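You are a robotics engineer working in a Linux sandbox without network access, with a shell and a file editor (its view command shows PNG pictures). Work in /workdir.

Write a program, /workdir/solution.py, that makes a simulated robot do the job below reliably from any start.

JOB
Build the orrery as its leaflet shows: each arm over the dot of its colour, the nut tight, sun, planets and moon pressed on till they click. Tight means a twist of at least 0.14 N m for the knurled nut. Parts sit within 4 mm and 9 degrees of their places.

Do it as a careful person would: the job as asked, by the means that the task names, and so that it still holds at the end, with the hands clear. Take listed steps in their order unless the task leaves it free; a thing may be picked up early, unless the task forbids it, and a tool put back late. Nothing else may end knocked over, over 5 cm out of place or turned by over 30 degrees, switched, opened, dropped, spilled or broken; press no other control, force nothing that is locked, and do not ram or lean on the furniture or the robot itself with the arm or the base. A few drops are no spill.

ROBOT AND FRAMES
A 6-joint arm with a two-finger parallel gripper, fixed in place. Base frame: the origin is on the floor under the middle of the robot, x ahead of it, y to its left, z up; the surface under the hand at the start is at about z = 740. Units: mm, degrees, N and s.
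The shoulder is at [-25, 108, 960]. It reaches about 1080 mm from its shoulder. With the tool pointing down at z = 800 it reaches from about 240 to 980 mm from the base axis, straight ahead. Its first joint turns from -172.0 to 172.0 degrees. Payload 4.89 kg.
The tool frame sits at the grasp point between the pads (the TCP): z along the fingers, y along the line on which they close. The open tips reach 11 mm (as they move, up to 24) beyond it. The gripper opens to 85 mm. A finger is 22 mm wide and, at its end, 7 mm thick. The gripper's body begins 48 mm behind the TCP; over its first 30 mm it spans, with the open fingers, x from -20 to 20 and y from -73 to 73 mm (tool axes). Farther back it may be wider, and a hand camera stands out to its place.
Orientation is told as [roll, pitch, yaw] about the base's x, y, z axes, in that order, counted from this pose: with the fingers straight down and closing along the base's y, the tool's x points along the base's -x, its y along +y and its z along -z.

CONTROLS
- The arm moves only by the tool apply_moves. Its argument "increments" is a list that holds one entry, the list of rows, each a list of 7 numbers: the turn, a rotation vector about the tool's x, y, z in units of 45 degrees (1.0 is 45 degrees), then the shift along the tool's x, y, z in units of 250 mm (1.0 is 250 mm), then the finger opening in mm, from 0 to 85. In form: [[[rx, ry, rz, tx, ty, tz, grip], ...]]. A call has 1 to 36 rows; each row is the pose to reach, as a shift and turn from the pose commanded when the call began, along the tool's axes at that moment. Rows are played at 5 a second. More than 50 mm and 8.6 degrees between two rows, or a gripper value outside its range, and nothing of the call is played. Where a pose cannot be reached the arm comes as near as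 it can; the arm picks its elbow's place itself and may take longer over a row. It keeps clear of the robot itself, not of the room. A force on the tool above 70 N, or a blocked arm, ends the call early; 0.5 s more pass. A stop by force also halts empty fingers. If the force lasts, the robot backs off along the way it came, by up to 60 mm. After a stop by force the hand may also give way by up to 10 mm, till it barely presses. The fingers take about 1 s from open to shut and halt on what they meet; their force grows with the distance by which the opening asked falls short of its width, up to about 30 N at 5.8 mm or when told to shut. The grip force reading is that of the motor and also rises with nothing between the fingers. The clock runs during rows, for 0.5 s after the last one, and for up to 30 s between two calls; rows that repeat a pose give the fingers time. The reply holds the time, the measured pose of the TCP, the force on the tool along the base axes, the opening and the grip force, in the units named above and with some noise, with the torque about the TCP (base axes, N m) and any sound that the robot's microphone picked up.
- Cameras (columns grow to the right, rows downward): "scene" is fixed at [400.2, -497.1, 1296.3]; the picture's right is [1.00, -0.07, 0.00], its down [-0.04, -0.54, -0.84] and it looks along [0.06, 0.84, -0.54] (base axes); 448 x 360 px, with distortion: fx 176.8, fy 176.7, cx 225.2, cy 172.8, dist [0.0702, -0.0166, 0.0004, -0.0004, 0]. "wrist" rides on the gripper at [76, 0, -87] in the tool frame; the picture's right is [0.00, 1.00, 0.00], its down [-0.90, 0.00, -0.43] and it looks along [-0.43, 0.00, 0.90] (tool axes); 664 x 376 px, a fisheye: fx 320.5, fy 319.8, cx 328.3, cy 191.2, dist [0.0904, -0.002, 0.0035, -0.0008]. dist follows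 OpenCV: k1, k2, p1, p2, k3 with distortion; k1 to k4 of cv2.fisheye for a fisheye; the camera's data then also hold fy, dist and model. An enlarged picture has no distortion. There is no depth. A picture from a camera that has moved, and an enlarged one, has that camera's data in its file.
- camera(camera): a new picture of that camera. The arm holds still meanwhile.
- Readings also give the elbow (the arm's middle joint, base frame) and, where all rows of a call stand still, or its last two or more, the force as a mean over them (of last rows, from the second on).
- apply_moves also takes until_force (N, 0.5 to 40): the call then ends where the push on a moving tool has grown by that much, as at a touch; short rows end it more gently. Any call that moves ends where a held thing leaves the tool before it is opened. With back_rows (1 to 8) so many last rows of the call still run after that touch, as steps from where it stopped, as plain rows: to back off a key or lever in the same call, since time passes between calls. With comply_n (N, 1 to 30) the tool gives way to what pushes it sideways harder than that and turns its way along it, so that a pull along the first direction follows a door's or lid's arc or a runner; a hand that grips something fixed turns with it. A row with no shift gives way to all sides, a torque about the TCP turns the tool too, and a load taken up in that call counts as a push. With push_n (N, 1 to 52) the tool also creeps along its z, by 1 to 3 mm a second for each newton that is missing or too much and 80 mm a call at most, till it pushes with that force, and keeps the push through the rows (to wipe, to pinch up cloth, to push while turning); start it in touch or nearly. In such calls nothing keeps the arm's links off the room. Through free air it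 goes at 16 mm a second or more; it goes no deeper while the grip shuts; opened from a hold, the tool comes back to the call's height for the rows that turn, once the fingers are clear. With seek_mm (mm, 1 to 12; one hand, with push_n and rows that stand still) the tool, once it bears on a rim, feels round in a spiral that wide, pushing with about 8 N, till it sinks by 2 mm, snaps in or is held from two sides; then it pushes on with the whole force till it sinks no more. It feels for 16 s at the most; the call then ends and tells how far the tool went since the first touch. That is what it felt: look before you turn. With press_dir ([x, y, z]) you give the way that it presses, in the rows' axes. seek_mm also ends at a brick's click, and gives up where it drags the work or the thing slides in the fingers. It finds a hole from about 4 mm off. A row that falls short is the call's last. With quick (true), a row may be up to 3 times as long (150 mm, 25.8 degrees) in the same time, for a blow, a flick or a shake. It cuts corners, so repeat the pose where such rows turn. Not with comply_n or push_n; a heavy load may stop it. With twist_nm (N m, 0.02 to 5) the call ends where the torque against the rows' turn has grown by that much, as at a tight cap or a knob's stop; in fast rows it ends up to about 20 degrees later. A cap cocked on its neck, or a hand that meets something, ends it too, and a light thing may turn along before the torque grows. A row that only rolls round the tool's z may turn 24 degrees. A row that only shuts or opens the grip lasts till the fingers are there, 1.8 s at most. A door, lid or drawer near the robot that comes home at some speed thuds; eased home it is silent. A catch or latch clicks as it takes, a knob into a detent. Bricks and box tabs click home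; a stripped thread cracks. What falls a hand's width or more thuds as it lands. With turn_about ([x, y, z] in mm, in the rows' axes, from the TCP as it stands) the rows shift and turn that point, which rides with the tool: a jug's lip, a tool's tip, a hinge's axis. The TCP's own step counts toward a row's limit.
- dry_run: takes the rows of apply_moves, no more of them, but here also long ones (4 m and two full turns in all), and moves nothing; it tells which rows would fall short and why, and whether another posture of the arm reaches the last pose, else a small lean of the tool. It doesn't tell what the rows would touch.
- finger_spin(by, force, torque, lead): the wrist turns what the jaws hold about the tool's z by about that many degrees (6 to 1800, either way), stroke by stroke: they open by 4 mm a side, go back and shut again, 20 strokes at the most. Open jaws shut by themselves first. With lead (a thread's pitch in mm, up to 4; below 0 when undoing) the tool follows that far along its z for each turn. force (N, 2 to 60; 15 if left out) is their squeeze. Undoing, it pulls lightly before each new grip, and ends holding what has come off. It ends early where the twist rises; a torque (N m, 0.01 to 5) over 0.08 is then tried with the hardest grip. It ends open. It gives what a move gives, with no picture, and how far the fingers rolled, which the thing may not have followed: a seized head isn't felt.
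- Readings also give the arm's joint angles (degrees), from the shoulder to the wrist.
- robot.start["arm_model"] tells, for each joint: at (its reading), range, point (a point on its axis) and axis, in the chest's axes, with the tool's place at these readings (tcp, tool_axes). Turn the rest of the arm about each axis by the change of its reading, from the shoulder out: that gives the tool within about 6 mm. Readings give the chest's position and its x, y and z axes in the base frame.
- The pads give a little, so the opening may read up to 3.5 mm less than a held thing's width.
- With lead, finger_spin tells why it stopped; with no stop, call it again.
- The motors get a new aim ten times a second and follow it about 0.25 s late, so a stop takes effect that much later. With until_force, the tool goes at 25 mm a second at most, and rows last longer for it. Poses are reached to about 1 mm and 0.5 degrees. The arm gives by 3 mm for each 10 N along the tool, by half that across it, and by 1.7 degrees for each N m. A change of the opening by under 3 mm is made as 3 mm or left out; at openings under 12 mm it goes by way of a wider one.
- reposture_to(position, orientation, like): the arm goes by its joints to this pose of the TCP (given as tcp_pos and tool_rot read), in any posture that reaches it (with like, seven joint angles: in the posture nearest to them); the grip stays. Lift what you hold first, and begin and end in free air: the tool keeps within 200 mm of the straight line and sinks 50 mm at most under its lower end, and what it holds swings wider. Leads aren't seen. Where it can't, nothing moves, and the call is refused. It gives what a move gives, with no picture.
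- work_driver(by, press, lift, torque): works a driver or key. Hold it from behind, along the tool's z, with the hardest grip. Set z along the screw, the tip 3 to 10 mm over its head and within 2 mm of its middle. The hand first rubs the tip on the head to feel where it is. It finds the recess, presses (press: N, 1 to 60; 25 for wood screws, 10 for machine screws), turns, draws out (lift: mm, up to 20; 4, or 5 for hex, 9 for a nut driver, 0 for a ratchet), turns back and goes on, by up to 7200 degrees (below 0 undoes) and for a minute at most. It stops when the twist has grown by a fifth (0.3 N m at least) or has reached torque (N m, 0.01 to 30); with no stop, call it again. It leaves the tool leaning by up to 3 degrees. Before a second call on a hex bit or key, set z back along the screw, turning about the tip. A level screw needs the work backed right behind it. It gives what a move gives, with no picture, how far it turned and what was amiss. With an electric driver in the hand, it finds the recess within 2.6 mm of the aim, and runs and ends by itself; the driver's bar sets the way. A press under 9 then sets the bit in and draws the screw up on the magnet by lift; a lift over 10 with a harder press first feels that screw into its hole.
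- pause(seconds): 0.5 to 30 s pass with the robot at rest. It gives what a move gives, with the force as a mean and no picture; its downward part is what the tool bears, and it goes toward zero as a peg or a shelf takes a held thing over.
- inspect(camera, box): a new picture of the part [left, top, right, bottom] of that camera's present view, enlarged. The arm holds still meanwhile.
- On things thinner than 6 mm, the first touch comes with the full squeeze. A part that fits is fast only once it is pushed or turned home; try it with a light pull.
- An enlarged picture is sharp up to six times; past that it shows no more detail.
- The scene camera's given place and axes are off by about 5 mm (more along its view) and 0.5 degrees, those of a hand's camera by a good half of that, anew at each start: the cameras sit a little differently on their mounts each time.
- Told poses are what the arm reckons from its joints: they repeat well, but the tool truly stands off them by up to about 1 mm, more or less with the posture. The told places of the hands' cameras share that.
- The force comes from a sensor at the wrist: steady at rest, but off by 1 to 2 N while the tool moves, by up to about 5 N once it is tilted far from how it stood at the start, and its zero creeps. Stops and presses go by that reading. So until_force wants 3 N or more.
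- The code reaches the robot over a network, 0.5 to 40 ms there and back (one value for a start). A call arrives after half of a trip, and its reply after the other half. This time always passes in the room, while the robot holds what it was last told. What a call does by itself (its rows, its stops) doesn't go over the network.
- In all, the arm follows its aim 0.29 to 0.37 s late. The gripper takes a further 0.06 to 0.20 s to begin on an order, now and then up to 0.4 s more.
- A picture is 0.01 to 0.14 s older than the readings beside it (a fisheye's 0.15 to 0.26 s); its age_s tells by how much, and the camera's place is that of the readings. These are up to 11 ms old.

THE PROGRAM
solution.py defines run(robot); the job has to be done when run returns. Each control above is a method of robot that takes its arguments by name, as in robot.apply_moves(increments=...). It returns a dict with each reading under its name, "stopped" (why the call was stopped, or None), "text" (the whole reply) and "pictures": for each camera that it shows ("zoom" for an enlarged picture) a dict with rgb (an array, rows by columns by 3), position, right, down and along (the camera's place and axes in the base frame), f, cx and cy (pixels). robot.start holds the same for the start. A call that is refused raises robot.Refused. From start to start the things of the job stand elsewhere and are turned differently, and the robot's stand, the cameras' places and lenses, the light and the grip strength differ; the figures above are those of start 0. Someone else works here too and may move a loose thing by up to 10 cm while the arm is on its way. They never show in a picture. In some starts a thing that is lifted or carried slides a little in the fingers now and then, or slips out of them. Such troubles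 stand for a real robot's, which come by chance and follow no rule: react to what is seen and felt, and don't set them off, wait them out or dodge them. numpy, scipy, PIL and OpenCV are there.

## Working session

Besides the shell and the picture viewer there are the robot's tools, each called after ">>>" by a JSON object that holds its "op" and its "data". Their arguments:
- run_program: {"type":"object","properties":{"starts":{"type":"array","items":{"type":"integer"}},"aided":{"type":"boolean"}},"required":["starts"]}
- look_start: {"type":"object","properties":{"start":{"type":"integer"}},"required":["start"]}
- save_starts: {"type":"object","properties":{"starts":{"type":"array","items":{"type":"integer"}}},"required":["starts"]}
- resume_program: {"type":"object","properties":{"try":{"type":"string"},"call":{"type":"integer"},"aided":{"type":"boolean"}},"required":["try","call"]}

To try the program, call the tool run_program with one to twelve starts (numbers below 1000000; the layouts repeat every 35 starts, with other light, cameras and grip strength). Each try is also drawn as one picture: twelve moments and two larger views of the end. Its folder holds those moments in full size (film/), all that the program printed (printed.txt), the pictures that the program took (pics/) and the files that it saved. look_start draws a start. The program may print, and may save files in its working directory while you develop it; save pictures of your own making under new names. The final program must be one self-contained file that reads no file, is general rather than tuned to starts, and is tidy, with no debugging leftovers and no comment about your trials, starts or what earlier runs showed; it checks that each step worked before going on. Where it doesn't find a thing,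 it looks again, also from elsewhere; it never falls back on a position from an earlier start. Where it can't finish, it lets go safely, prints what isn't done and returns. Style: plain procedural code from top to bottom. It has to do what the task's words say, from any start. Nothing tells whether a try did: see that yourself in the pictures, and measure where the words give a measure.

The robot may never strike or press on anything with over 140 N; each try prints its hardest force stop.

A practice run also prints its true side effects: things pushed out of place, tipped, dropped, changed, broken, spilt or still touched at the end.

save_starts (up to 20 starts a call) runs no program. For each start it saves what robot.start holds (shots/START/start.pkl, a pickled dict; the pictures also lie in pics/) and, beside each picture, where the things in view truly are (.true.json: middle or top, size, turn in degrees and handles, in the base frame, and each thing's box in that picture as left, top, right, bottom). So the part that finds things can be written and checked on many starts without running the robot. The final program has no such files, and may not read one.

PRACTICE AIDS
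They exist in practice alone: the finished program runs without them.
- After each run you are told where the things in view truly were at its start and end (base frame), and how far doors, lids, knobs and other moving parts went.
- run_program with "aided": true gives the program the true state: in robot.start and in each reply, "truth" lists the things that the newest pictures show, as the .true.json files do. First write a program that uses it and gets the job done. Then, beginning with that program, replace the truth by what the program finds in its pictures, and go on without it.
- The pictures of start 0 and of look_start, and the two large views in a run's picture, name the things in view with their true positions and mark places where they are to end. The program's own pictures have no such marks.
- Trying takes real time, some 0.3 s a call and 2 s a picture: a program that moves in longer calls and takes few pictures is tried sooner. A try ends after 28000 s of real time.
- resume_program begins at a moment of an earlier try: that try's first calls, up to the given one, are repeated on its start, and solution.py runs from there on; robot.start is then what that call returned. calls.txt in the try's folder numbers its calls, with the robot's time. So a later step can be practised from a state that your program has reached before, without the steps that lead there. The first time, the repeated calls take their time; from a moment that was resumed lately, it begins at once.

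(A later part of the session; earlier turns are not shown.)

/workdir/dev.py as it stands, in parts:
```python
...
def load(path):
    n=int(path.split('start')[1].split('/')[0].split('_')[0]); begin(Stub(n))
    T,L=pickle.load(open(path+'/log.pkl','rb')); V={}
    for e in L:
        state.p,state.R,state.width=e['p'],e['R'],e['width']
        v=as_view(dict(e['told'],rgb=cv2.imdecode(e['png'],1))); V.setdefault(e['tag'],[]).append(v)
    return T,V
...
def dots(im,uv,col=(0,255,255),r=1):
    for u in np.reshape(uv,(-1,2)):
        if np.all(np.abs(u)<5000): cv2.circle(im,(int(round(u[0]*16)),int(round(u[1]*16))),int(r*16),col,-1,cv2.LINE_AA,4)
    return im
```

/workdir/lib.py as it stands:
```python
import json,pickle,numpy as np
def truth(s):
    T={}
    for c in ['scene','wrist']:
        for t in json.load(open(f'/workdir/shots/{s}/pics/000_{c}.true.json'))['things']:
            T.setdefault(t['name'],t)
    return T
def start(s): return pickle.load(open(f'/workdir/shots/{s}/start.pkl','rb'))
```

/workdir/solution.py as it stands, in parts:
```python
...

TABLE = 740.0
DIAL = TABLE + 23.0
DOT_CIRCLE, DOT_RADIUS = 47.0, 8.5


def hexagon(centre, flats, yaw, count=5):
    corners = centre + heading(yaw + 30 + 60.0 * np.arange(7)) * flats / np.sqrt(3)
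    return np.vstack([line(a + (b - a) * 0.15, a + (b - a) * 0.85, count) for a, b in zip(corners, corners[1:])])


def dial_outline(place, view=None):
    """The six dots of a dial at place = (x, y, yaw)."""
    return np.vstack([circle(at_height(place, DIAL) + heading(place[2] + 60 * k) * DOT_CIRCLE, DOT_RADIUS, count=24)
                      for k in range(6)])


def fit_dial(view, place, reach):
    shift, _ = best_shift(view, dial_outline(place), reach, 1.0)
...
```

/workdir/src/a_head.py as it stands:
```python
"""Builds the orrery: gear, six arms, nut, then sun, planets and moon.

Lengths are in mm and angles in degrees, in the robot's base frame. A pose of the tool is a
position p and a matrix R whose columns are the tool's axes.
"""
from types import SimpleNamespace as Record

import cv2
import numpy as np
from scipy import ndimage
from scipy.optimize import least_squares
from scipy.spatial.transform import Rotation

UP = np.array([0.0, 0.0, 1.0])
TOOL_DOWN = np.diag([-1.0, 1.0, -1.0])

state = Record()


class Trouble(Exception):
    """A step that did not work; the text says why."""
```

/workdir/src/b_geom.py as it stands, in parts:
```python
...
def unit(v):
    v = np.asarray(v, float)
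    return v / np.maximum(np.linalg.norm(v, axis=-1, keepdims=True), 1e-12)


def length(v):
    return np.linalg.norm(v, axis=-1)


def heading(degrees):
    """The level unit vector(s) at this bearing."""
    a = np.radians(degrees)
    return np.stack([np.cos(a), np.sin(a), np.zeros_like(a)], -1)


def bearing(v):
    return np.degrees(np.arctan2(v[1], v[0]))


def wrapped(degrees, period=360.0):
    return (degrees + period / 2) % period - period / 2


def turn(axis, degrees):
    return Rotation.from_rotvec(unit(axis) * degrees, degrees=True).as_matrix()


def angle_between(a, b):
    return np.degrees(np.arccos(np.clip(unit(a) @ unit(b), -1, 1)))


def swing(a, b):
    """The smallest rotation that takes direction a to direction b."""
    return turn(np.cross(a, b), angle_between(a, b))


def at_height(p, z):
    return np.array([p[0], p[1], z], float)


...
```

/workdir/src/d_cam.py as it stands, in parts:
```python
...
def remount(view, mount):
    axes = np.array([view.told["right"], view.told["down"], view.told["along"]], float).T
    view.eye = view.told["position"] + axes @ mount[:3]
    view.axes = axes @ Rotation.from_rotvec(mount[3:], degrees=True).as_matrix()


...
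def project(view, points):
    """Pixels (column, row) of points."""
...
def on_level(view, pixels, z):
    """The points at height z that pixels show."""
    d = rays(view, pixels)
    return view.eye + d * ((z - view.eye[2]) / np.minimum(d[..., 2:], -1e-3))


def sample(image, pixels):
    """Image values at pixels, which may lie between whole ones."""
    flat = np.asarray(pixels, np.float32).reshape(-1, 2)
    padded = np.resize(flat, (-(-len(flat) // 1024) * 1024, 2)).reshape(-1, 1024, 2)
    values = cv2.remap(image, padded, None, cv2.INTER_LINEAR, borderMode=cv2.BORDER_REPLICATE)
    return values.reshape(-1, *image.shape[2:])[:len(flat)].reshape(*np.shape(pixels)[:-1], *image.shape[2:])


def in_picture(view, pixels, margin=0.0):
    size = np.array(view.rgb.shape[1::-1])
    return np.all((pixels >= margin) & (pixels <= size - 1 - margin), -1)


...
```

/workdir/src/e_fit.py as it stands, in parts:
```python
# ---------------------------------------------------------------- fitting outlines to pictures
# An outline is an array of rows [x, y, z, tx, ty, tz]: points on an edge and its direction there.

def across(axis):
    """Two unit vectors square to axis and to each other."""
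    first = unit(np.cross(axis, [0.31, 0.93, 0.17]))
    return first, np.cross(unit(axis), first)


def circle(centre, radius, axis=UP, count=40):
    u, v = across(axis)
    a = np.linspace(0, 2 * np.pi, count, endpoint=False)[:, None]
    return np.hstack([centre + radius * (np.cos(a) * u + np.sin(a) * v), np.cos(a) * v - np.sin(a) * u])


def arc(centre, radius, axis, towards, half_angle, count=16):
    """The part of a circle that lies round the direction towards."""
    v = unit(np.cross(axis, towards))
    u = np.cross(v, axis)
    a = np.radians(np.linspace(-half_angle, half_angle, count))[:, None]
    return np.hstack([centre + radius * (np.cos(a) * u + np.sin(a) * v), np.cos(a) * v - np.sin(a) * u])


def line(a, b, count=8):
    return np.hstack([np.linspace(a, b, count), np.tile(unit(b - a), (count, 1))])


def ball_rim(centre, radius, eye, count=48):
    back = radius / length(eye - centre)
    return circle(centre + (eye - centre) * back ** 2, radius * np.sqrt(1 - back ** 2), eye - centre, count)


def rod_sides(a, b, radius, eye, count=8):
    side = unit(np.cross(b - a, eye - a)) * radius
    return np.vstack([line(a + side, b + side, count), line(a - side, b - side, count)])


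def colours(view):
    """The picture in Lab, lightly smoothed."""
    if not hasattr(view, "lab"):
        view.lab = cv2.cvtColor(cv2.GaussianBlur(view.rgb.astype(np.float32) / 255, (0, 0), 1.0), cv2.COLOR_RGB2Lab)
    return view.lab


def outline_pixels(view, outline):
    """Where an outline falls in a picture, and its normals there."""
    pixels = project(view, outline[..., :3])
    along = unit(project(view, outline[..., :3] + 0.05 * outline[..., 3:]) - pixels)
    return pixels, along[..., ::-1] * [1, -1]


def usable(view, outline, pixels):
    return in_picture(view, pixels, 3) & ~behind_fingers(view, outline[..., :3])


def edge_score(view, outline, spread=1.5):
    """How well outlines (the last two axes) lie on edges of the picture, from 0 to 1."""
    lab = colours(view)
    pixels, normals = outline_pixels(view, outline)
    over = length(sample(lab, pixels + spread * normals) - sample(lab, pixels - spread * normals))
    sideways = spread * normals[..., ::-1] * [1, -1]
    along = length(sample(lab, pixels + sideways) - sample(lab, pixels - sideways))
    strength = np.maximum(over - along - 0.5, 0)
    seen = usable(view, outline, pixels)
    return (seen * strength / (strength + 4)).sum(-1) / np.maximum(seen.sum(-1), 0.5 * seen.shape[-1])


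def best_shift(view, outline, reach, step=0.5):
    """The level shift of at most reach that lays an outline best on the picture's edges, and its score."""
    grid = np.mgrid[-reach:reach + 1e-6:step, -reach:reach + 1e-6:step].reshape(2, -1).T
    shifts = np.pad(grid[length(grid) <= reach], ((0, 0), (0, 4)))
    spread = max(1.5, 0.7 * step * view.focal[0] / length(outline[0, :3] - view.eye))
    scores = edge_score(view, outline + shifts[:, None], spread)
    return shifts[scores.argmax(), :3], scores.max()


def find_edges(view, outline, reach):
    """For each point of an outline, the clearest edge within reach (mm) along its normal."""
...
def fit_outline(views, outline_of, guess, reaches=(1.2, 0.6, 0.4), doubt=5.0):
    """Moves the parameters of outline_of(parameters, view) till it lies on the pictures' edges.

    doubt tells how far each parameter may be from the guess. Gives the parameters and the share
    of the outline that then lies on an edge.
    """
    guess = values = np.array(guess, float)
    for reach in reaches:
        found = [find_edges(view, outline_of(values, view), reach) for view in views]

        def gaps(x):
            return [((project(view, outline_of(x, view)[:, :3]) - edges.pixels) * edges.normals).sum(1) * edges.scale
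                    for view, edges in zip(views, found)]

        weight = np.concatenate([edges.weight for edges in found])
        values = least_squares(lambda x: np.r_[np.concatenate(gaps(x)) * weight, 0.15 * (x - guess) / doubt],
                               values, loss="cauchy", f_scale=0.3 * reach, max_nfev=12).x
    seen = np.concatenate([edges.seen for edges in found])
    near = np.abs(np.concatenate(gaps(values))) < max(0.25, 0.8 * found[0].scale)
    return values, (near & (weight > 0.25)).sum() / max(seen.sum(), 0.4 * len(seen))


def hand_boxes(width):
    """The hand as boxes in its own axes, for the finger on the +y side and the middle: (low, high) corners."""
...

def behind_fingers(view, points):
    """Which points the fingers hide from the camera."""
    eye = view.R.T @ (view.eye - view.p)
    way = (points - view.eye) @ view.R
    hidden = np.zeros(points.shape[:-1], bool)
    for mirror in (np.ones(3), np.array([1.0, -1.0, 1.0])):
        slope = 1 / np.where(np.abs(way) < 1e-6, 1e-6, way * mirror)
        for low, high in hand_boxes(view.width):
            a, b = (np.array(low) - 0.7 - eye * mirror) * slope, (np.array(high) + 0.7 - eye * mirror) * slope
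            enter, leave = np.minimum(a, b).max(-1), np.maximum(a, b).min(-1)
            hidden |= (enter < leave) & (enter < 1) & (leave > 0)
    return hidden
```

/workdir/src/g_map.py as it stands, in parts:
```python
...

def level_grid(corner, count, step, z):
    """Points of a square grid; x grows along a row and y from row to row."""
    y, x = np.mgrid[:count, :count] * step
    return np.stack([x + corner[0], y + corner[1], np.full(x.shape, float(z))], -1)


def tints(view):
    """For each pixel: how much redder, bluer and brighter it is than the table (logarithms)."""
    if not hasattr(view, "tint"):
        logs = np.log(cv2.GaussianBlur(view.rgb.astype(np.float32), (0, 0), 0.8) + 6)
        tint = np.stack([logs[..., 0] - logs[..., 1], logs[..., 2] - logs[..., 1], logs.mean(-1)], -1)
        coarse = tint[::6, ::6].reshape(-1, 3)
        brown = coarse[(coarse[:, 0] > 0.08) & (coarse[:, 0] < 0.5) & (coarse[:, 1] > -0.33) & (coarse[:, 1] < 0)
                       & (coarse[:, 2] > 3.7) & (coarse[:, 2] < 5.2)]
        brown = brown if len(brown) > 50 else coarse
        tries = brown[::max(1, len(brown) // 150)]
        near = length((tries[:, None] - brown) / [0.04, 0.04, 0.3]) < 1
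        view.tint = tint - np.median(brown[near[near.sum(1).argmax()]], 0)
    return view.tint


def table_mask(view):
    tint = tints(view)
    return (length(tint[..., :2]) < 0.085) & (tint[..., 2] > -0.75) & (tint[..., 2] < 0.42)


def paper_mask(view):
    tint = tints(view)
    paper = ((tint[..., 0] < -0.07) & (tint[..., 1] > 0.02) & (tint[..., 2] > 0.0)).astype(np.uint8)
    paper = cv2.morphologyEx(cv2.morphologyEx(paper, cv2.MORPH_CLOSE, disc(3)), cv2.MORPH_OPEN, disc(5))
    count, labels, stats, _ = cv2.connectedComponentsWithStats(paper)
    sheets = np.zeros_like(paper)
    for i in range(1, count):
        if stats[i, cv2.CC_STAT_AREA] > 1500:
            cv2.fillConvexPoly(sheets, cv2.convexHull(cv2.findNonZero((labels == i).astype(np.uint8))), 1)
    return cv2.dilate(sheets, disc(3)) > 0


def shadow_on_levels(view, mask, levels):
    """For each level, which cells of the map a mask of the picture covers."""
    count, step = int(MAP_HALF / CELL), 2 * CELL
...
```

View /tmp/m.png

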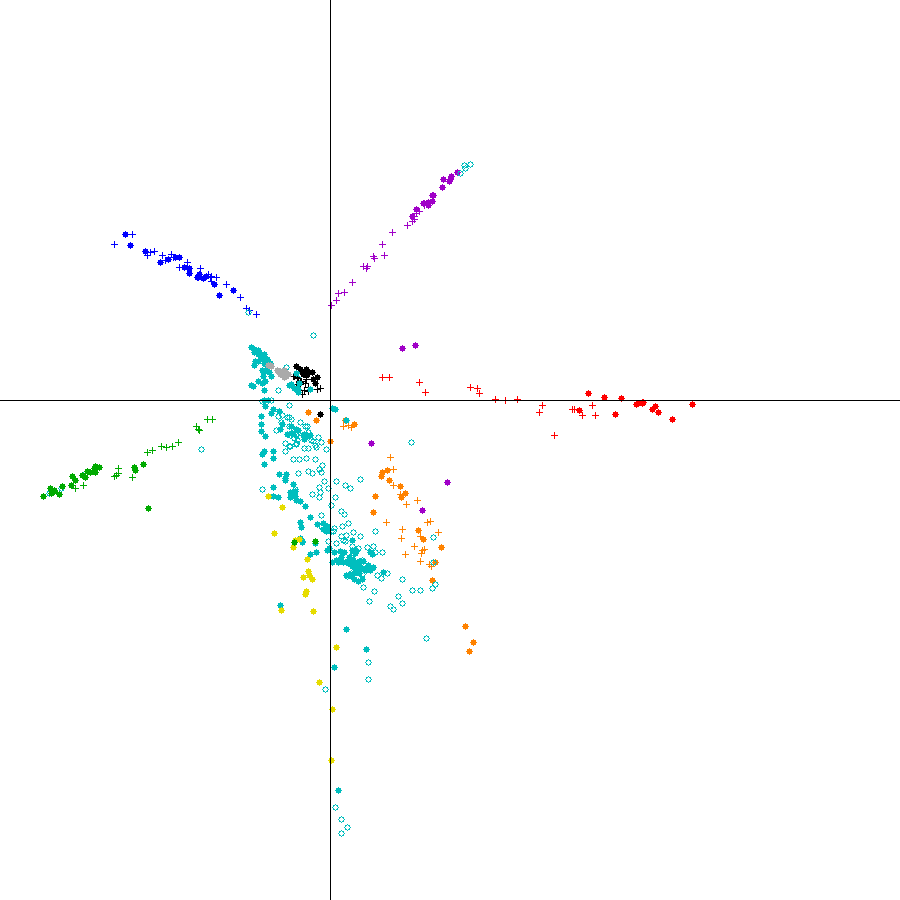

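```bash
cd /workdir
python3 - <<'E'
from lib import *
S={}
for n in range(35):
    for k,t in truth(n).items(): S.setdefault(k,set()).add(tuple(t['size']))
print({k:v for k,v in S.items() if len(v)>1}, len(S))
print(sorted((t['tilt'],t['centre'][2],n) for n in range(35) for k,t in truth(n).items() if k=='purple planet' and (t['tilt']>0 or t['centre'][2]!=755)))
print(sorted((t['tilt'],k[:3],n) for n in range(35) for k,t in truth(n).items() if k.split()[1] in('planet','sun','moon') and k[0]!='p' and not 75<t['tilt']<89))
E
python3 - <<'E'
import re
s=open('/workdir/src/e_fit.py').read()
s=s.replace('''# An outline is an array of rows [x, y, z, tx, ty, tz]: points on an edge and its direction there.''','''# An outline is an array of rows [x, y, z, tx, ty, tz, shown]: points on an edge, its direction there,
# and 0 where the thing itself hides the point.''')
s=s.replace('''def circle(centre, radius, axis=UP, count=40):
    u, v = across(axis)
    a = np.linspace(0, 2 * np.pi, count, endpoint=False)[:, None]
    return np.hstack([centre + radius * (np.cos(a) * u + np.sin(a) * v), np.cos(a) * v - np.sin(a) * u])
''','''def circle(centre, radius, axis=UP, count=40):
    u, v = across(axis)
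    a = np.linspace(0, 2 * np.pi, count, endpoint=False)[:, None]
    return np.hstack([centre + radius * (np.cos(a) * u + np.sin(a) * v), np.cos(a) * v - np.sin(a) * u, np.ones_like(a)])
''')
a=s.index('def arc('); b=s.index('def line(')
s=s[:a]+s[b:]
s=s.replace('''    return np.hstack([np.linspace(a, b, count), np.tile(unit(b - a), (count, 1))])
''','''    return np.hstack([np.linspace(a, b, count), np.tile([*unit(np.subtract(b, a)), 1.0], (count, 1))])


def hexagon(centre, flats, count=5):
    corners = centre + heading(30 + 60.0 * np.arange(7)) * flats / np.sqrt(3)
    return np.vstack([line(a + (b - a) * 0.15, a + (b - a) * 0.85, count) for a, b in zip(corners, corners[1:])])


def placed(outline, at, axes):
    return np.hstack([outline[:, :3] @ axes.T + at, outline[:, 3:6] @ axes.T, outline[:, 6:]])
''')
s=s.replace("outline[..., :3] + 0.05 * outline[..., 3:])","outline[..., :3] + 0.05 * outline[..., 3:6])")
s=s.replace("return in_picture(view, pixels, 3) & ~behind_fingers(view, outline[..., :3])","return (outline[..., 6] > 0) & in_picture(view, pixels, 3) & ~behind_fingers(view, outline[..., :3])")
s=s.replace("((0, 0), (0, 4))","((0, 0), (0, 5))")
s=s.replace("np.maximum(seen.sum(-1), 0.5 * seen.shape[-1])","np.maximum(seen.sum(-1), 0.5 * outline[..., 6].sum(-1) + 1)")
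s=s.replace("max(seen.sum(), 0.4 * len(seen))","max(seen.sum(), 0.3 * len(seen))")
# finger mask cached per view
a=s.index('def behind_fingers')
s=s[:a]+'''def finger_mask(view):
    """Where the fingers are in a picture."""
    if not hasattr(view, "fingers"):
        view.fingers = np.zeros(view.rgb.shape[:2], np.uint8)
        for mirror in ([1, 1, 1], [1, -1, 1]):
            for low, high in hand_boxes(view.width):
                corners = np.array(np.meshgrid(*zip(np.array(low) - 0.7, np.array(high) + 0.7))).reshape(3, -1).T
                pixels = project(view, view.p + (corners * mirror) @ view.R.T)
                cv2.fillConvexPoly(view.fingers, cv2.convexHull(np.clip(pixels, -9000, 9000).astype(np.int32)), 1)
    return view.fingers


def shown(view, pixels, margin=3):
    """Which pixels lie in the picture and clear of the fingers."""
    return in_picture(view, pixels, margin) & (sample(finger_mask(view), pixels) == 0)


'''
s=s.replace("in_picture(view, pixels, 3) & ~behind_fingers(view, outline[..., :3])","shown(view, pixels)")
s+='''def level_grid(corner, count, step, z):
    """Points of a square grid; x grows along a row and y from row to row."""
    y, x = np.mgrid[:count, :count] * step
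    return np.stack([x + corner[0], y + corner[1], np.full(x.shape, float(z))], -1)


def disc(radius):
    size = 2 * int(round(radius)) + 1
    return cv2.getStructuringElement(cv2.MORPH_ELLIPSE, (size, size))


def from_above(view, image, grid):
    """An image of the view laid out on a level grid, and which points of the grid the view shows."""
    pixels = project(view, grid).astype(np.float32)
    blur = 0.45 * length(grid[0, 1] - grid[0, 0]) * view.focal[0] / (view.eye[2] - grid[0, 0, 2])
    if blur > 1:
        image = cv2.GaussianBlur(image, (0, 0), blur)
    free = cv2.remap(1 - finger_mask(view), pixels, None, cv2.INTER_NEAREST)
    return cv2.remap(image, pixels, None, cv2.INTER_LINEAR, borderMode=cv2.BORDER_REPLICATE), free.astype(np.float32)


def outline_maps(views, grid, outlines):
    """For each flat outline, how well the views show it about each point of a level grid."""
    step = length(grid[0, 1] - grid[0, 0])
    edges, count = 0, 0
    for view in views:
        lab, free = from_above(view, colours(view), grid)
        dx, dy = cv2.Sobel(lab, -1, 1, 0) / 4, cv2.Sobel(lab, -1, 0, 1) / 4
        power = (dx ** 2 + dy ** 2).sum(-1)
        free = cv2.erode(free, disc(2))
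        edges = edges + np.dstack([(dx ** 2 - dy ** 2).sum(-1), (2 * dx * dy).sum(-1)]) * (free / (power + 150))[..., None]
        count = count + free
    edges = edges / np.maximum(count, 1)[..., None]
    maps = []
    for outline in outlines:
        half = int(np.abs(outline[:, :2]).max() / step) + 2
        kernel = np.zeros((2 * half + 1, 2 * half + 1, 2), np.float32)
        column, row = (outline[:, :2] / step + half).round().astype(int).T
        tx, ty = outline[:, 3:5].T
        np.add.at(kernel, (row, column), np.stack([ty ** 2 - tx ** 2, -2 * tx * ty], -1) / len(outline))
        maps.append(sum(cv2.filter2D(edges[..., i], -1, kernel[..., i]) for i in (0, 1)))
    return np.array(maps)


def peaks(scores, grid, count, least):
    """The best points of a map, with their scores."""
    rows, columns = np.nonzero((scores >= cv2.dilate(scores, disc(7))) & (scores > least))
    best = np.argsort(-scores[rows, columns])[:count]
    return [(grid[rows[i], columns[i]], scores[rows[i], columns[i]]) for i in best]


'''
open('/workdir/src/e_fit.py','w').write(s)
E
cd /workdir && cat > src/f_base.py <<'E'
# ---------------------------------------------------------------- colours

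HUES = {"red": (-10, 20, 0.5), "purple": (52, 30, 0.22), "blue": (128, 32, 0.18), "green": (-140, 27, 0.28),
        "orange": (-51, 15, 0.6), "yellow": (-84, 15, 0.65), "brass": (-72, 32, 0.45)}
WHITE_TINT = np.array([-0.25, 0.2])


def log_colours(view):
    logs = np.log(cv2.GaussianBlur(view.rgb.astype(np.float32), (0, 0), 0.8) + 6)
    return np.dstack([logs[..., 0] - logs[..., 1], logs[..., 2] - logs[..., 1], logs.mean(-1)])


def tints(view):
    """For each pixel: how much redder, bluer and brighter it is than the table (logarithms)."""
    if not hasattr(view, "tint"):
        view.tint = log_colours(view) - state.wood
        wood = (length(view.tint[..., :2]) < 0.05) & (np.abs(view.tint[..., 2]) < 0.6)
        if wood.mean() > 0.12:
            view.tint[..., 2] -= np.median(view.tint[wood, 2])
    return view.tint


def likeness(tint, colour):
    """How much tints look like a colour, from 0 to 1."""
    off = tint[..., :2] - WHITE_TINT
    if colour in ("black", "white"):
        shade = -0.35 - tint[..., 2] if colour == "black" else tint[..., 2] - 0.3
        return (np.clip(shade / 0.25, 0, 1) * np.clip((0.42 - length(off)) / 0.12, 0, 1)).astype(np.float32)
    hue, spread, least = HUES[colour]
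    wrong = np.abs(wrapped(np.degrees(np.arctan2(off[..., 1], off[..., 0])) - hue))
    return (np.clip((length(off) - least) / 0.15, 0, 1) * np.clip((spread - wrong) / 8, 0, 1)).astype(np.float32)


def tints_at(views, points):
    """The tints of points in all views that show them."""
    return np.vstack([sample(tints(view), pixels)[shown(view, pixels)]
                      for view in views for pixels in [project(view, points)]])


def colour_costs(samples):
    """For each colour of the arms, how badly it fits tints that glare may have paled."""
    off = np.median(samples[:, :2], 0) - WHITE_TINT
    return np.array([length(off) * 2.5 if colour == "black"
                     else abs(wrapped(bearing(off) - HUES[colour][0])) / 25 + 4 * max(0.0, HUES[colour][2] - length(off))
                     for colour in ARMS])


# ---------------------------------------------------------------- the base and the camera's mount

def dial_outline(place, view=None):
    """The six dots of a dial at place = (x, y, yaw)."""
    return np.vstack([circle(at_height(place, DIAL) + heading(place[2] + 60 * k) * DOT_CIRCLE, DOT_RADIUS, count=24)
                      for k in range(6)])


def fit_dial(view, place, reach):
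    shift, _ = best_shift(view, dial_outline(place), reach, 1.0)
    return fit_outline([view], dial_outline, [*(place[:2] + shift[:2]), place[2]], (2.0, 1.0, 0.6), doubt=10.0)


def spot_dial(view, middle, radius):
    """The place of the dial within radius of middle, if the view shows it."""
    grid = level_grid(middle[:2] - radius, int(radius / 0.75), 1.5, DIAL)
    yaws = np.arange(0.0, 60.0, 4.0)
    maps = outline_maps([view], grid, [dial_outline([0, 0, yaw]) for yaw in yaws])
    for point, _ in peaks(maps.max(0), grid, 3, 0.15):
        column, row = ((point - grid[0, 0])[:2] / 1.5).round().astype(int)
        place, quality = fit_dial(view, np.r_[point[:2], yaws[maps[:, row, column].argmax()]], 2)
        if quality > 0.55:
            return place
    return None


def read_dots(views, place):
    """The bearing of each colour's dot, counted from the dial's yaw."""
    costs = [colour_costs(tints_at(views, circle(at_height(place, DIAL) + heading(place[2] + 60 * k) * DOT_CIRCLE,
                                                 5.0, count=12)[:, :3])) for k in range(6)]
    return {list(ARMS)[colour]: 60.0 * k for k, colour in zip(*linear_sum_assignment(costs))}


def fit_mount(views, places):
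    """How the camera sits on its mount, from views of the dial from several sides."""
    found = [find_edges(view, dial_outline(place), 0.6) for view, place in zip(views, places)]

    def gaps(x):
        outline = dial_outline(x[:3])[:, :3]
        for view in views:
            remount(view, x[3:])
        return np.concatenate([((project(view, outline) - edges.pixels) * edges.normals).sum(1) * edges.scale * edges.weight
                               for view, edges in zip(views, found)] + [x[3:6] / 30, x[6:] / 3])

    fit = least_squares(gaps, np.r_[places[-1], state.mount], loss="soft_l1", f_scale=0.2)
    return fit.x[:3], fit.x[3:], np.sqrt(np.mean(gaps(fit.x) ** 2))


E
python3 - <<'E'
s=open('/workdir/src/a_head.py').read()
s=s.replace("from scipy.optimize import least_squares","from scipy.optimize import least_squares, linear_sum_assignment")
s=s.replace("state = Record()\n",'''TABLE = 740.0
DIAL, SEAT, HEX_TOP, THREAD_TOP = TABLE + 23.0, TABLE + 40.0, TABLE + 125.0, TABLE + 145.0
DOT_CIRCLE, DOT_RADIUS = 47.0, 8.5
HUB_RADIUS, HOLE_FLATS, BAR_HEIGHT = 13.0, 12.4, 4.0
SLEEVE, PIN_LENGTH = 9.6, 8.5

# The arms in the leaflet's order: how far out their posts stand, and how high they are.
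ARMS = {"purple": (142.0, 92.0), "orange": (122.0, 80.0), "red": (102.0, 68.0),
        "blue": (88.0, 56.0), "green": (68.0, 43.0), "black": (52.0, 31.0)}
MOON_POST = 116.0
# The spheres: colour and radius of the ball.
SPHERES = {"black planet": ("black", 7.0), "green planet": ("green", 10.0), "moon": ("white", 6.0),
           "blue planet": ("blue", 10.5), "red planet": ("red", 8.0), "orange planet": ("orange", 15.0),
           "purple planet": ("purple", 11.0), "sun": ("yellow", 18.0)}

state = Record()
''')
open('/workdir/src/a_head.py','w').write(s)
E
cat > src/g_parts.py <<'E'
# ---------------------------------------------------------------- the parts
# A ring (gear, arm, nut) is at the middle of its underside, a sphere at the middle of its ball.
# Its axes have z upwards as it is mounted, and x along an arm's bar or towards a flat of the hole.

def make_parts():
    rings = [Record(name="gear", kind="gear", radius=27.0, height=10.0)]
    rings += [Record(name=colour + " arm", kind="arm", radius=HUB_RADIUS, height=12.0, colour=colour, reach=reach, post=post)
              for colour, (reach, post) in ARMS.items()]
    rings += [Record(name="nut", kind="nut", radius=13.5, height=12.0)]
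    for i, ring in enumerate(rings):
        ring.seat = SEAT + sum(below.height for below in rings[:i])
    spheres = [Record(name=name, kind="sphere", colour=colour, radius=radius, stem=radius + SLEEVE,
                      sleeve=8.0 if name == "sun" else 6.0, brim=20.0 if colour == "purple" else 0.0)
               for name, (colour, radius) in SPHERES.items()]
    for part in rings + spheres:
        part.at, part.axes, part.mounted = None, np.eye(3), False
    return {part.name: part for part in rings + spheres}


def tilt_of(part):
    return angle_between(part.axes[:, 2], UP)


def top_outline(part):
    """The edges of a ring's upper face, in its own axes."""
    top = UP * part.height
    if part.kind == "nut":
        return np.vstack([circle(top, 12.5), circle(top, 3.3, count=24)])
    return np.vstack([circle(top, HUB_RADIUS), hexagon(top, HOLE_FLATS)])


def bar_outline(part, far):
    return np.vstack([line([17, side, BAR_HEIGHT], [far, side, BAR_HEIGHT], 10) for side in (-4, 4)])


def sphere_outline(part, at, axis, eye):
    """The ball's rim (48 points), then the edges of the sleeve and of the planet's ring, as seen from eye."""
    end = at - axis * part.stem
    mouth = np.vstack([circle(end, part.sleeve, axis, 20), circle(end, part.sleeve - 4, axis, 8)])
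    if (eye - end) @ axis > 0:
        mouth[:, 6] = (mouth[:, :3] - end) @ (eye - end) > 0
        mouth[20:, 6] = 0
    outline = np.vstack([ball_rim(at, part.radius, eye), mouth,
                         rod_sides(end + axis * 0.7, end + axis * 8, part.sleeve, eye)])
    if part.brim:
        face = axis * np.sign((eye - at) @ axis) * 0.8
        crossing = eye + (outline[:, :3] - eye) * (((at - eye) @ axis) / ((outline[:, :3] - eye) @ axis))[:, None]
        outline[((outline[:, :3] - at) @ face < 0) & (length(crossing - at) < part.brim + 0.5), 6] = 0
        outline = np.vstack([outline, circle(at + face, part.brim, axis, 48)])
    sight = unit(outline[48:, :3] - eye)
    behind = (length(np.cross(sight, at - eye)) < part.radius + 0.4) & (length(outline[48:, :3] - eye) > length(at - eye))
    outline[48:][behind, 6] = 0
    return outline


def part_outline(part, at, axes, eye):
    if part.kind == "sphere":
        return sphere_outline(part, at, axes[:, 2], eye)
    return placed(top_outline(part), at, axes)


def fit_part(views, part, at, axes, doubt, reaches=(1.5, 0.9, 0.5, 0.35), frame=np.eye(3)):
    """Fits a part's pose to pictures. doubt is for three shifts and three turns in the given frame."""
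    def pose(x):
        return at + frame @ x[:3], Rotation.from_rotvec(frame @ x[3:], degrees=True).as_matrix() @ axes

    x, quality = fit_outline(views, lambda x, view: part_outline(part, *pose(x), view.eye), np.zeros(6), reaches,
                             np.array(doubt))
    return *pose(x), quality


def arm_direction(views, part, at):
    """The bearing at which the views show this arm's bar leaving a hub at this place, and how clearly."""
    shape = np.vstack([bar_outline(part, part.reach - 13), circle([part.reach, 0, 5.0], 11.0, count=14)])
    yaws = np.arange(0.0, 360.0, 1.0)
    outlines = np.array([placed(shape, at, turn(UP, yaw)) for yaw in yaws])
    scores = np.array([edge_score(view, outlines, max(1.5, view.focal[0] / 350)) for view in views])
    scores = np.sort(scores, 0)[-3:].mean(0)
    yaw = yaws[scores.argmax()]
    paint = tints_at(views, at + UP * BAR_HEIGHT + heading(yaw) * np.linspace(20, part.reach - 15, 12)[:, None])
    costs = colour_costs(paint) if len(paint) else np.full(6, 9.0)
    return yaw, scores.max() * (list(ARMS)[costs.argmin()] == part.colour)


def look_alikes(part):
    """Places on other parts and on the dial that could be taken for this part."""
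    places = []
    for other in state.parts.values():
        if other is not part and other.at is not None and other.kind != "sphere":
            spots = [0] + ([other.reach] + [MOON_POST] * (other.colour == "blue") if other.kind == "arm" else [])
            places += [other.at + other.axes[:, 0] * out for out in spots
                       if part.kind != "sphere" or other.kind == "arm"]
    if part.kind == "sphere" and part.colour in state.dots:
        places.append(dot_place(part.colour))
    if part.colour == "yellow" if part.kind == "sphere" else True:
        places.append(at_height(state.base, DIAL))
    return np.array([place[:2] for place in places] + [[1e6, 1e6]])


def dot_place(colour):
    return at_height(state.base, DIAL) + heading(state.base[2] + state.dots[colour]) * DOT_CIRCLE


def ball_map(views, grid, part):
    """How much each point of a grid looks like the middle of the part's ball."""
    step = length(grid[0, 1] - grid[0, 0])
    half = int((1.25 * part.radius + 5) / step)
    out = length(np.mgrid[-half:half + 1, -half:half + 1].T) * step
    inner, outer = out < part.radius - 1, (out > 1.25 * part.radius + 1) & (out < half * step)
    kernel = (inner / inner.sum() - 1.3 * outer / outer.sum()).astype(np.float32)
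    total, count = 0, 0
    for view in views:
        like, free = from_above(view, likeness(tints(view), part.colour), grid)
        free = cv2.erode(free, disc(0.7 * part.radius / step))
        total, count = total + free * cv2.filter2D(like, -1, kernel), count + free
    return total / (count + 0.3)


def sightings(views, part, middle, radius):
    """Places within about radius of middle where the views may show a part, the likeliest first."""
    def grid_at(z, step):
        return level_grid(middle[:2] - radius, int(2 * radius / step), step, z)

    found = []
    if part.kind == "sphere":
        for z in TABLE + 0.9 * part.radius + np.array([0, 11, 23]):
            grid = grid_at(z, 1.0 if radius < 200 else 2.0)
            found += [(at, score, 0.0) for at, score in peaks(ball_map(views, grid, part), grid, 8, 0.2)]
    else:
        grid = grid_at(TABLE + part.height, 1.0)
        outer, inner = {"gear": (26.0, 6.5), "arm": (HUB_RADIUS, 6.5), "nut": (12.7, 3.3)}[part.kind]
        maps = outline_maps(views, grid, [circle(np.zeros(3), r, count=64) for r in (outer, inner)])
        for at, score in peaks(np.sqrt(np.maximum(maps, 0.02).prod(0)), grid, 14, 0.17):
            at = at_height(at, TABLE)
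            yaw, clear = arm_direction(views, part, at) if part.kind == "arm" else (0.0, 1.0)
            found += [(at, score * clear, yaw)] * bool(clear > 0.25)
    taken, best = look_alikes(part), []
    for at, score, yaw in sorted(found, key=lambda sighting: -sighting[1]):
        if length(taken - at[:2]).min() > 11:
            best.append(Record(at=at, yaw=yaw, score=score))
            taken = np.vstack([taken, at[:2]])
    return best


E
mv src/g_map.py /tmp/g_map_old.py
cat >> dev.py <<'E'
TN={'gear':'gear wheel','nut':'knurled nut','sun':'yellow sun','moon':'white moon'}
def true_pose(T,part):
    t=T.get(TN.get(part.name,part.name))
    if t is None: return None
    c=np.array(t['centre'],float)
    if part.kind=='sphere':
        a=heading(t['yaw']+90)*np.sin(np.radians(t['tilt']))-UP*np.cos(np.radians(t['tilt']))
        return c-a*4.7,swing(UP,-a) if t['tilt']>0 else np.eye(3)
    if part.kind=='arm': c=c-heading(t['yaw'])*(t['size'][0]/2-13)
    return at_height(c,t['foot_top_z'][0]),turn(UP,t['yaw'])
def wood_of(v,b):
    uv=project(v,np.vstack([circle(at_height(b,TABLE),r)[:,:3] for r in (110,140,170,200)]))
    return np.median(sample(log_colours(v),uv)[shown(v,uv)],0)
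E
cat > t_det.py <<'E'
from dev import *
MOUNT=pickle.load(open('mount.pkl','rb')); BASE=pickle.load(open('base.pkl','rb'))
for n in (2,3,7,13,24):
    T,V=load(f'runs/011_start{n}'); b=BASE[n]
    t0=time.time(); print(n,b,[spot_dial(v,on_level(v,v.centre,DIAL),480) for v in V['wide'][1:4]],time.time()-t0)
    for v in sum(V.values(),[]): remount(v,MOUNT[n])
    state.base=b[[0,1,3]]; state.wood=wood_of(V['wide'][2],b); state.dots=read_dots(V['base'],state.base); print(state.dots)
    state.parts=make_parts()
    for p in state.parts.values():
        t0=time.time(); S=sightings(V['survey'],p,b,560); tp=true_pose(T,p)
        if S: p.at,p.axes=S[0].at,turn(UP,S[0].yaw)
        print(f'  {p.name:14s}',[(round(float(s.score),2),round(length((s.at-tp[0])[:2]))) for s in S[:4]],round(time.time()-t0,1))
E
python3 t_det.py
```

```text
{} 20
[(0, 767.0, 4), (0, 767.0, 12), (0, 767.0, 25), (0, 767.0, 26), (0, 767.0, 29), (76, 758.0, 13)]
[(0, 'bla', 24), (0, 'whi', 10), (64, 'blu', 20), (64, 'yel', 2), (64, 'yel', 23), (67, 'ora', 11), (67, 'ora', 25), (67, 'ora', 27), (69, 'ora', 3), (70, 'yel', 8), (70, 'yel', 24), (90, 'whi', 5), (104, 'red', 21), (105, 'ora', 32), (105, 'yel', 3), (110, 'blu', 7)]
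2 [615.3  311.27 763.   -45.12] [array([612.24, 313.37,  14.33]), array([612.65, 312.1 ,  15.26]), array([613.05, 311.68,  15.81])] 1.840674638748169
{'orange': np.float64(0.0), 'blue': np.float64(60.0), 'purple': np.float64(120.0), 'green': np.float64(180.0), 'red': np.float64(240.0), 'black': np.float64(300.0)}
  gear           [(0.29, 479), (0.28, 706), (0.26, 694), (0.23, 271)] 1.7
  purple arm     [(0.71, 1)] 2.3
  orange arm     [(0.64, 1)] 2.1
  red arm        [(0.7, 0)] 2.0
  blue arm       [(0.58, 1)] 1.9
  green arm      [(0.62, 1)] 2.0
  black arm      [(0.6, 1)] 1.9
  nut            [(0.72, 0), (0.39, 518), (0.32, 730), (0.31, 704)] 1.4
  black planet   [(0.67, 490), (0.63, 619), (0.62, 477), (0.43, 2)] 1.1
  green planet   [(0.86, 1), (0.56, 686), (0.49, 651), (0.32, 622)] 1.3
  moon           [(0.81, 1), (0.46, 712), (0.43, 350), (0.43, 786)] 1.1
  blue planet    [(0.79, 2), (0.27, 196), (0.23, 218)] 1.3
  red planet     [(0.85, 1), (0.39, 329), (0.32, 350), (0.32, 351)] 1.3
  orange planet  [(0.51, 1), (0.25, 568), (0.21, 496)] 1.4
  purple planet  [(0.89, 1), (0.27, 361), (0.23, 454), (0.22, 378)] 1.3
  sun            [(0.8, 2)] 1.4
3 [636.41 283.43 763.   -45.65] [array([634.09, 282.37,  14.39]), array([634.54, 284.97,  14.24]), array([635.9 , 285.34,  14.52])] 1.6435661315917969
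{'orange': np.float64(0.0), 'blue': np.float64(60.0), 'purple': np.float64(120.0), 'green': np.float64(180.0), 'red': np.float64(240.0), 'black': np.float64(300.0)}
  gear           [(0.74, 1), (0.31, 861), (0.31, 715), (0.3, 708)] 1.5
  purple arm     [(0.69, 1)] 2.3
  orange arm     [(0.71, 1)] 2.1
  red arm        [(0.68, 1)] 2.1
  blue arm       [] 2.0
  green arm      [(0.62, 1)] 2.0
  black arm      [(0.52, 399), (0.5, 0), (0.09, 291), (0.09, 231)] 1.9
  nut            [(0.7, 1), (0.46, 290), (0.38, 411), (0.37, 447)] 1.5
  black planet   [(0.56, 2), (0.47, 610), (0.45, 621), (0.39, 519)] 1.1
  green planet   [(0.82, 2), (0.52, 798), (0.47, 775), (0.34, 759)] 1.4
  moon           [(0.79, 2), (0.6, 280), (0.57, 266), (0.52, 336)] 1.0
  blue planet    [(0.84, 0), (0.36, 471), (0.2, 467)] 1.3
  red planet     [(0.88, 1), (0.36, 118), (0.33, 133), (0.29, 696)] 1.3
  orange planet  [(0.69, 7), (0.3, 723), (0.29, 711), (0.25, 591)] 1.3
  purple planet  [(0.88, 1), (0.3, 219), (0.27, 610), (0.26, 591)] 1.4
  sun            [(0.86, 10), (0.35, 348)] 1.4
7 [502.95 526.38 763.   -43.39] [array([510.33, 528.53,  16.47]), array([510.12, 526.15,  15.9 ]), array([508.84, 523.84,  16.7 ])] 1.567887306213379
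{'orange': np.float64(0.0), 'blue': np.float64(60.0), 'purple': np.float64(120.0), 'green': np.float64(180.0), 'red': np.float64(240.0), 'black': np.float64(300.0)}
  gear           [(0.67, 0), (0.23, 409), (0.22, 241), (0.21, 935)] 1.6
  purple arm     [(0.71, 2)] 2.3
  orange arm     [(0.69, 1), (0.1, 625)] 2.1
  red arm        [(0.7, 1)] 2.0
  blue arm       [(0.53, 1)] 2.0
  green arm      [(0.68, 1)] 1.9
  black arm      [(0.56, 1), (0.09, 489), (0.07, 566)] 2.0
  nut            [(0.77, 0), (0.47, 685), (0.27, 286), (0.25, 338)] 1.4
  black planet   [(0.43, 2), (0.42, 602), (0.35, 787), (0.33, 771)] 1.1
  green planet   [(0.85, 10), (0.29, 792), (0.26, 565), (0.25, 549)] 1.3
  moon           [(0.78, 1), (0.68, 916), (0.51, 167), (0.44, 75)] 1.1
  blue planet    [(0.66, 1), (0.2, 636)] 1.4
  red planet     [(0.86, 1), (0.49, 460), (0.42, 473), (0.33, 150)] 1.4
  orange planet  [(0.69, 1), (0.28, 18), (0.2, 442)] 1.4
  purple planet  [(0.86, 0), (0.23, 311), (0.22, 409)] 1.4
  sun            [(0.83, 2)] 1.3
13 [698.17 266.58 763.   -49.08] [array([703.7 , 268.21,  11.13]), array([702.72, 265.44,  11.49]), array([701.94, 262.51,  11.45])] 1.5816829204559326
{'orange': np.float64(0.0), 'blue': np.float64(60.0), 'purple': np.float64(120.0), 'green': np.float64(180.0), 'red': np.float64(240.0), 'black': np.float64(300.0)}
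  gear           [(0.69, 1), (0.35, 364), (0.29, 683), (0.22, 671)] 1.5
  purple arm     [(0.66, 1)] 2.1
  orange arm     [(0.7, 1)] 1.9
  red arm        [(0.66, 1)] 1.9
  blue arm       [(0.56, 1)] 1.9
  green arm      [(0.72, 1)] 2.0
  black arm      [(0.47, 0), (0.09, 195)] 1.9
  nut            [(0.7, 1), (0.28, 405), (0.27, 227), (0.27, 927)] 1.4
  black planet   [(0.58, 3), (0.47, 584), (0.45, 591), (0.42, 517)] 1.1
  green planet   [(0.84, 1), (0.43, 664), (0.35, 653), (0.31, 682)] 1.3
  moon           [(0.85, 2), (0.58, 387), (0.45, 181), (0.43, 788)] 1.1
  blue planet    [(0.79, 1), (0.22, 246), (0.21, 223)] 1.4
  red planet     [(0.76, 5), (0.35, 223), (0.33, 236), (0.28, 668)] 1.3
  orange planet  [(0.53, 3), (0.28, 632), (0.22, 652), (0.21, 80)] 1.3
  purple planet  [(0.78, 12), (0.3, 321), (0.23, 322), (0.23, 328)] 1.3
  sun            [(0.87, 0)] 1.4
24 [721.71 205.38 763.   -44.94] [array([722.05, 201.5 ,  14.13]), array([722.78, 203.31,  14.53]), array([722.65, 202.66,  14.93])] 1.6328201293945312
{'orange': np.float64(0.0), 'blue': np.float64(60.0), 'purple': np.float64(120.0), 'green': np.float64(180.0), 'red': np.float64(240.0), 'black': np.float64(300.0)}
  gear           [(0.41, 1), (0.33, 302), (0.31, 637), (0.31, 598)] 1.6
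  purple arm     [(0.69, 1)] 2.3
  orange arm     [(0.68, 0)] 2.0
  red arm        [(0.66, 1)] 1.9
  blue arm       [(0.59, 0)] 2.1
  green arm      [(0.63, 1)] 2.0
  black arm      [(0.59, 0), (0.08, 478)] 1.9
  nut            [(0.7, 2), (0.31, 940), (0.28, 201), (0.27, 895)] 1.4
  black planet   [(0.47, 316), (0.45, 1), (0.45, 325), (0.41, 259)] 1.1
  green planet   [(0.86, 0), (0.37, 657), (0.37, 646), (0.36, 642)] 1.3
  moon           [(0.84, 1), (0.61, 205), (0.56, 192), (0.52, 405)] 1.1
  blue planet    [(0.83, 1), (0.24, 503), (0.23, 11)] 1.3
  red planet     [(0.82, 2), (0.36, 272), (0.35, 294), (0.34, 463)] 1.3
  orange planet  [(0.6, 0), (0.2, 14)] 1.3
  purple planet  [(0.88, 1), (0.4, 548), (0.26, 538), (0.23, 565)] 1.3
  sun            [(0.77, 0)] 1.4
```

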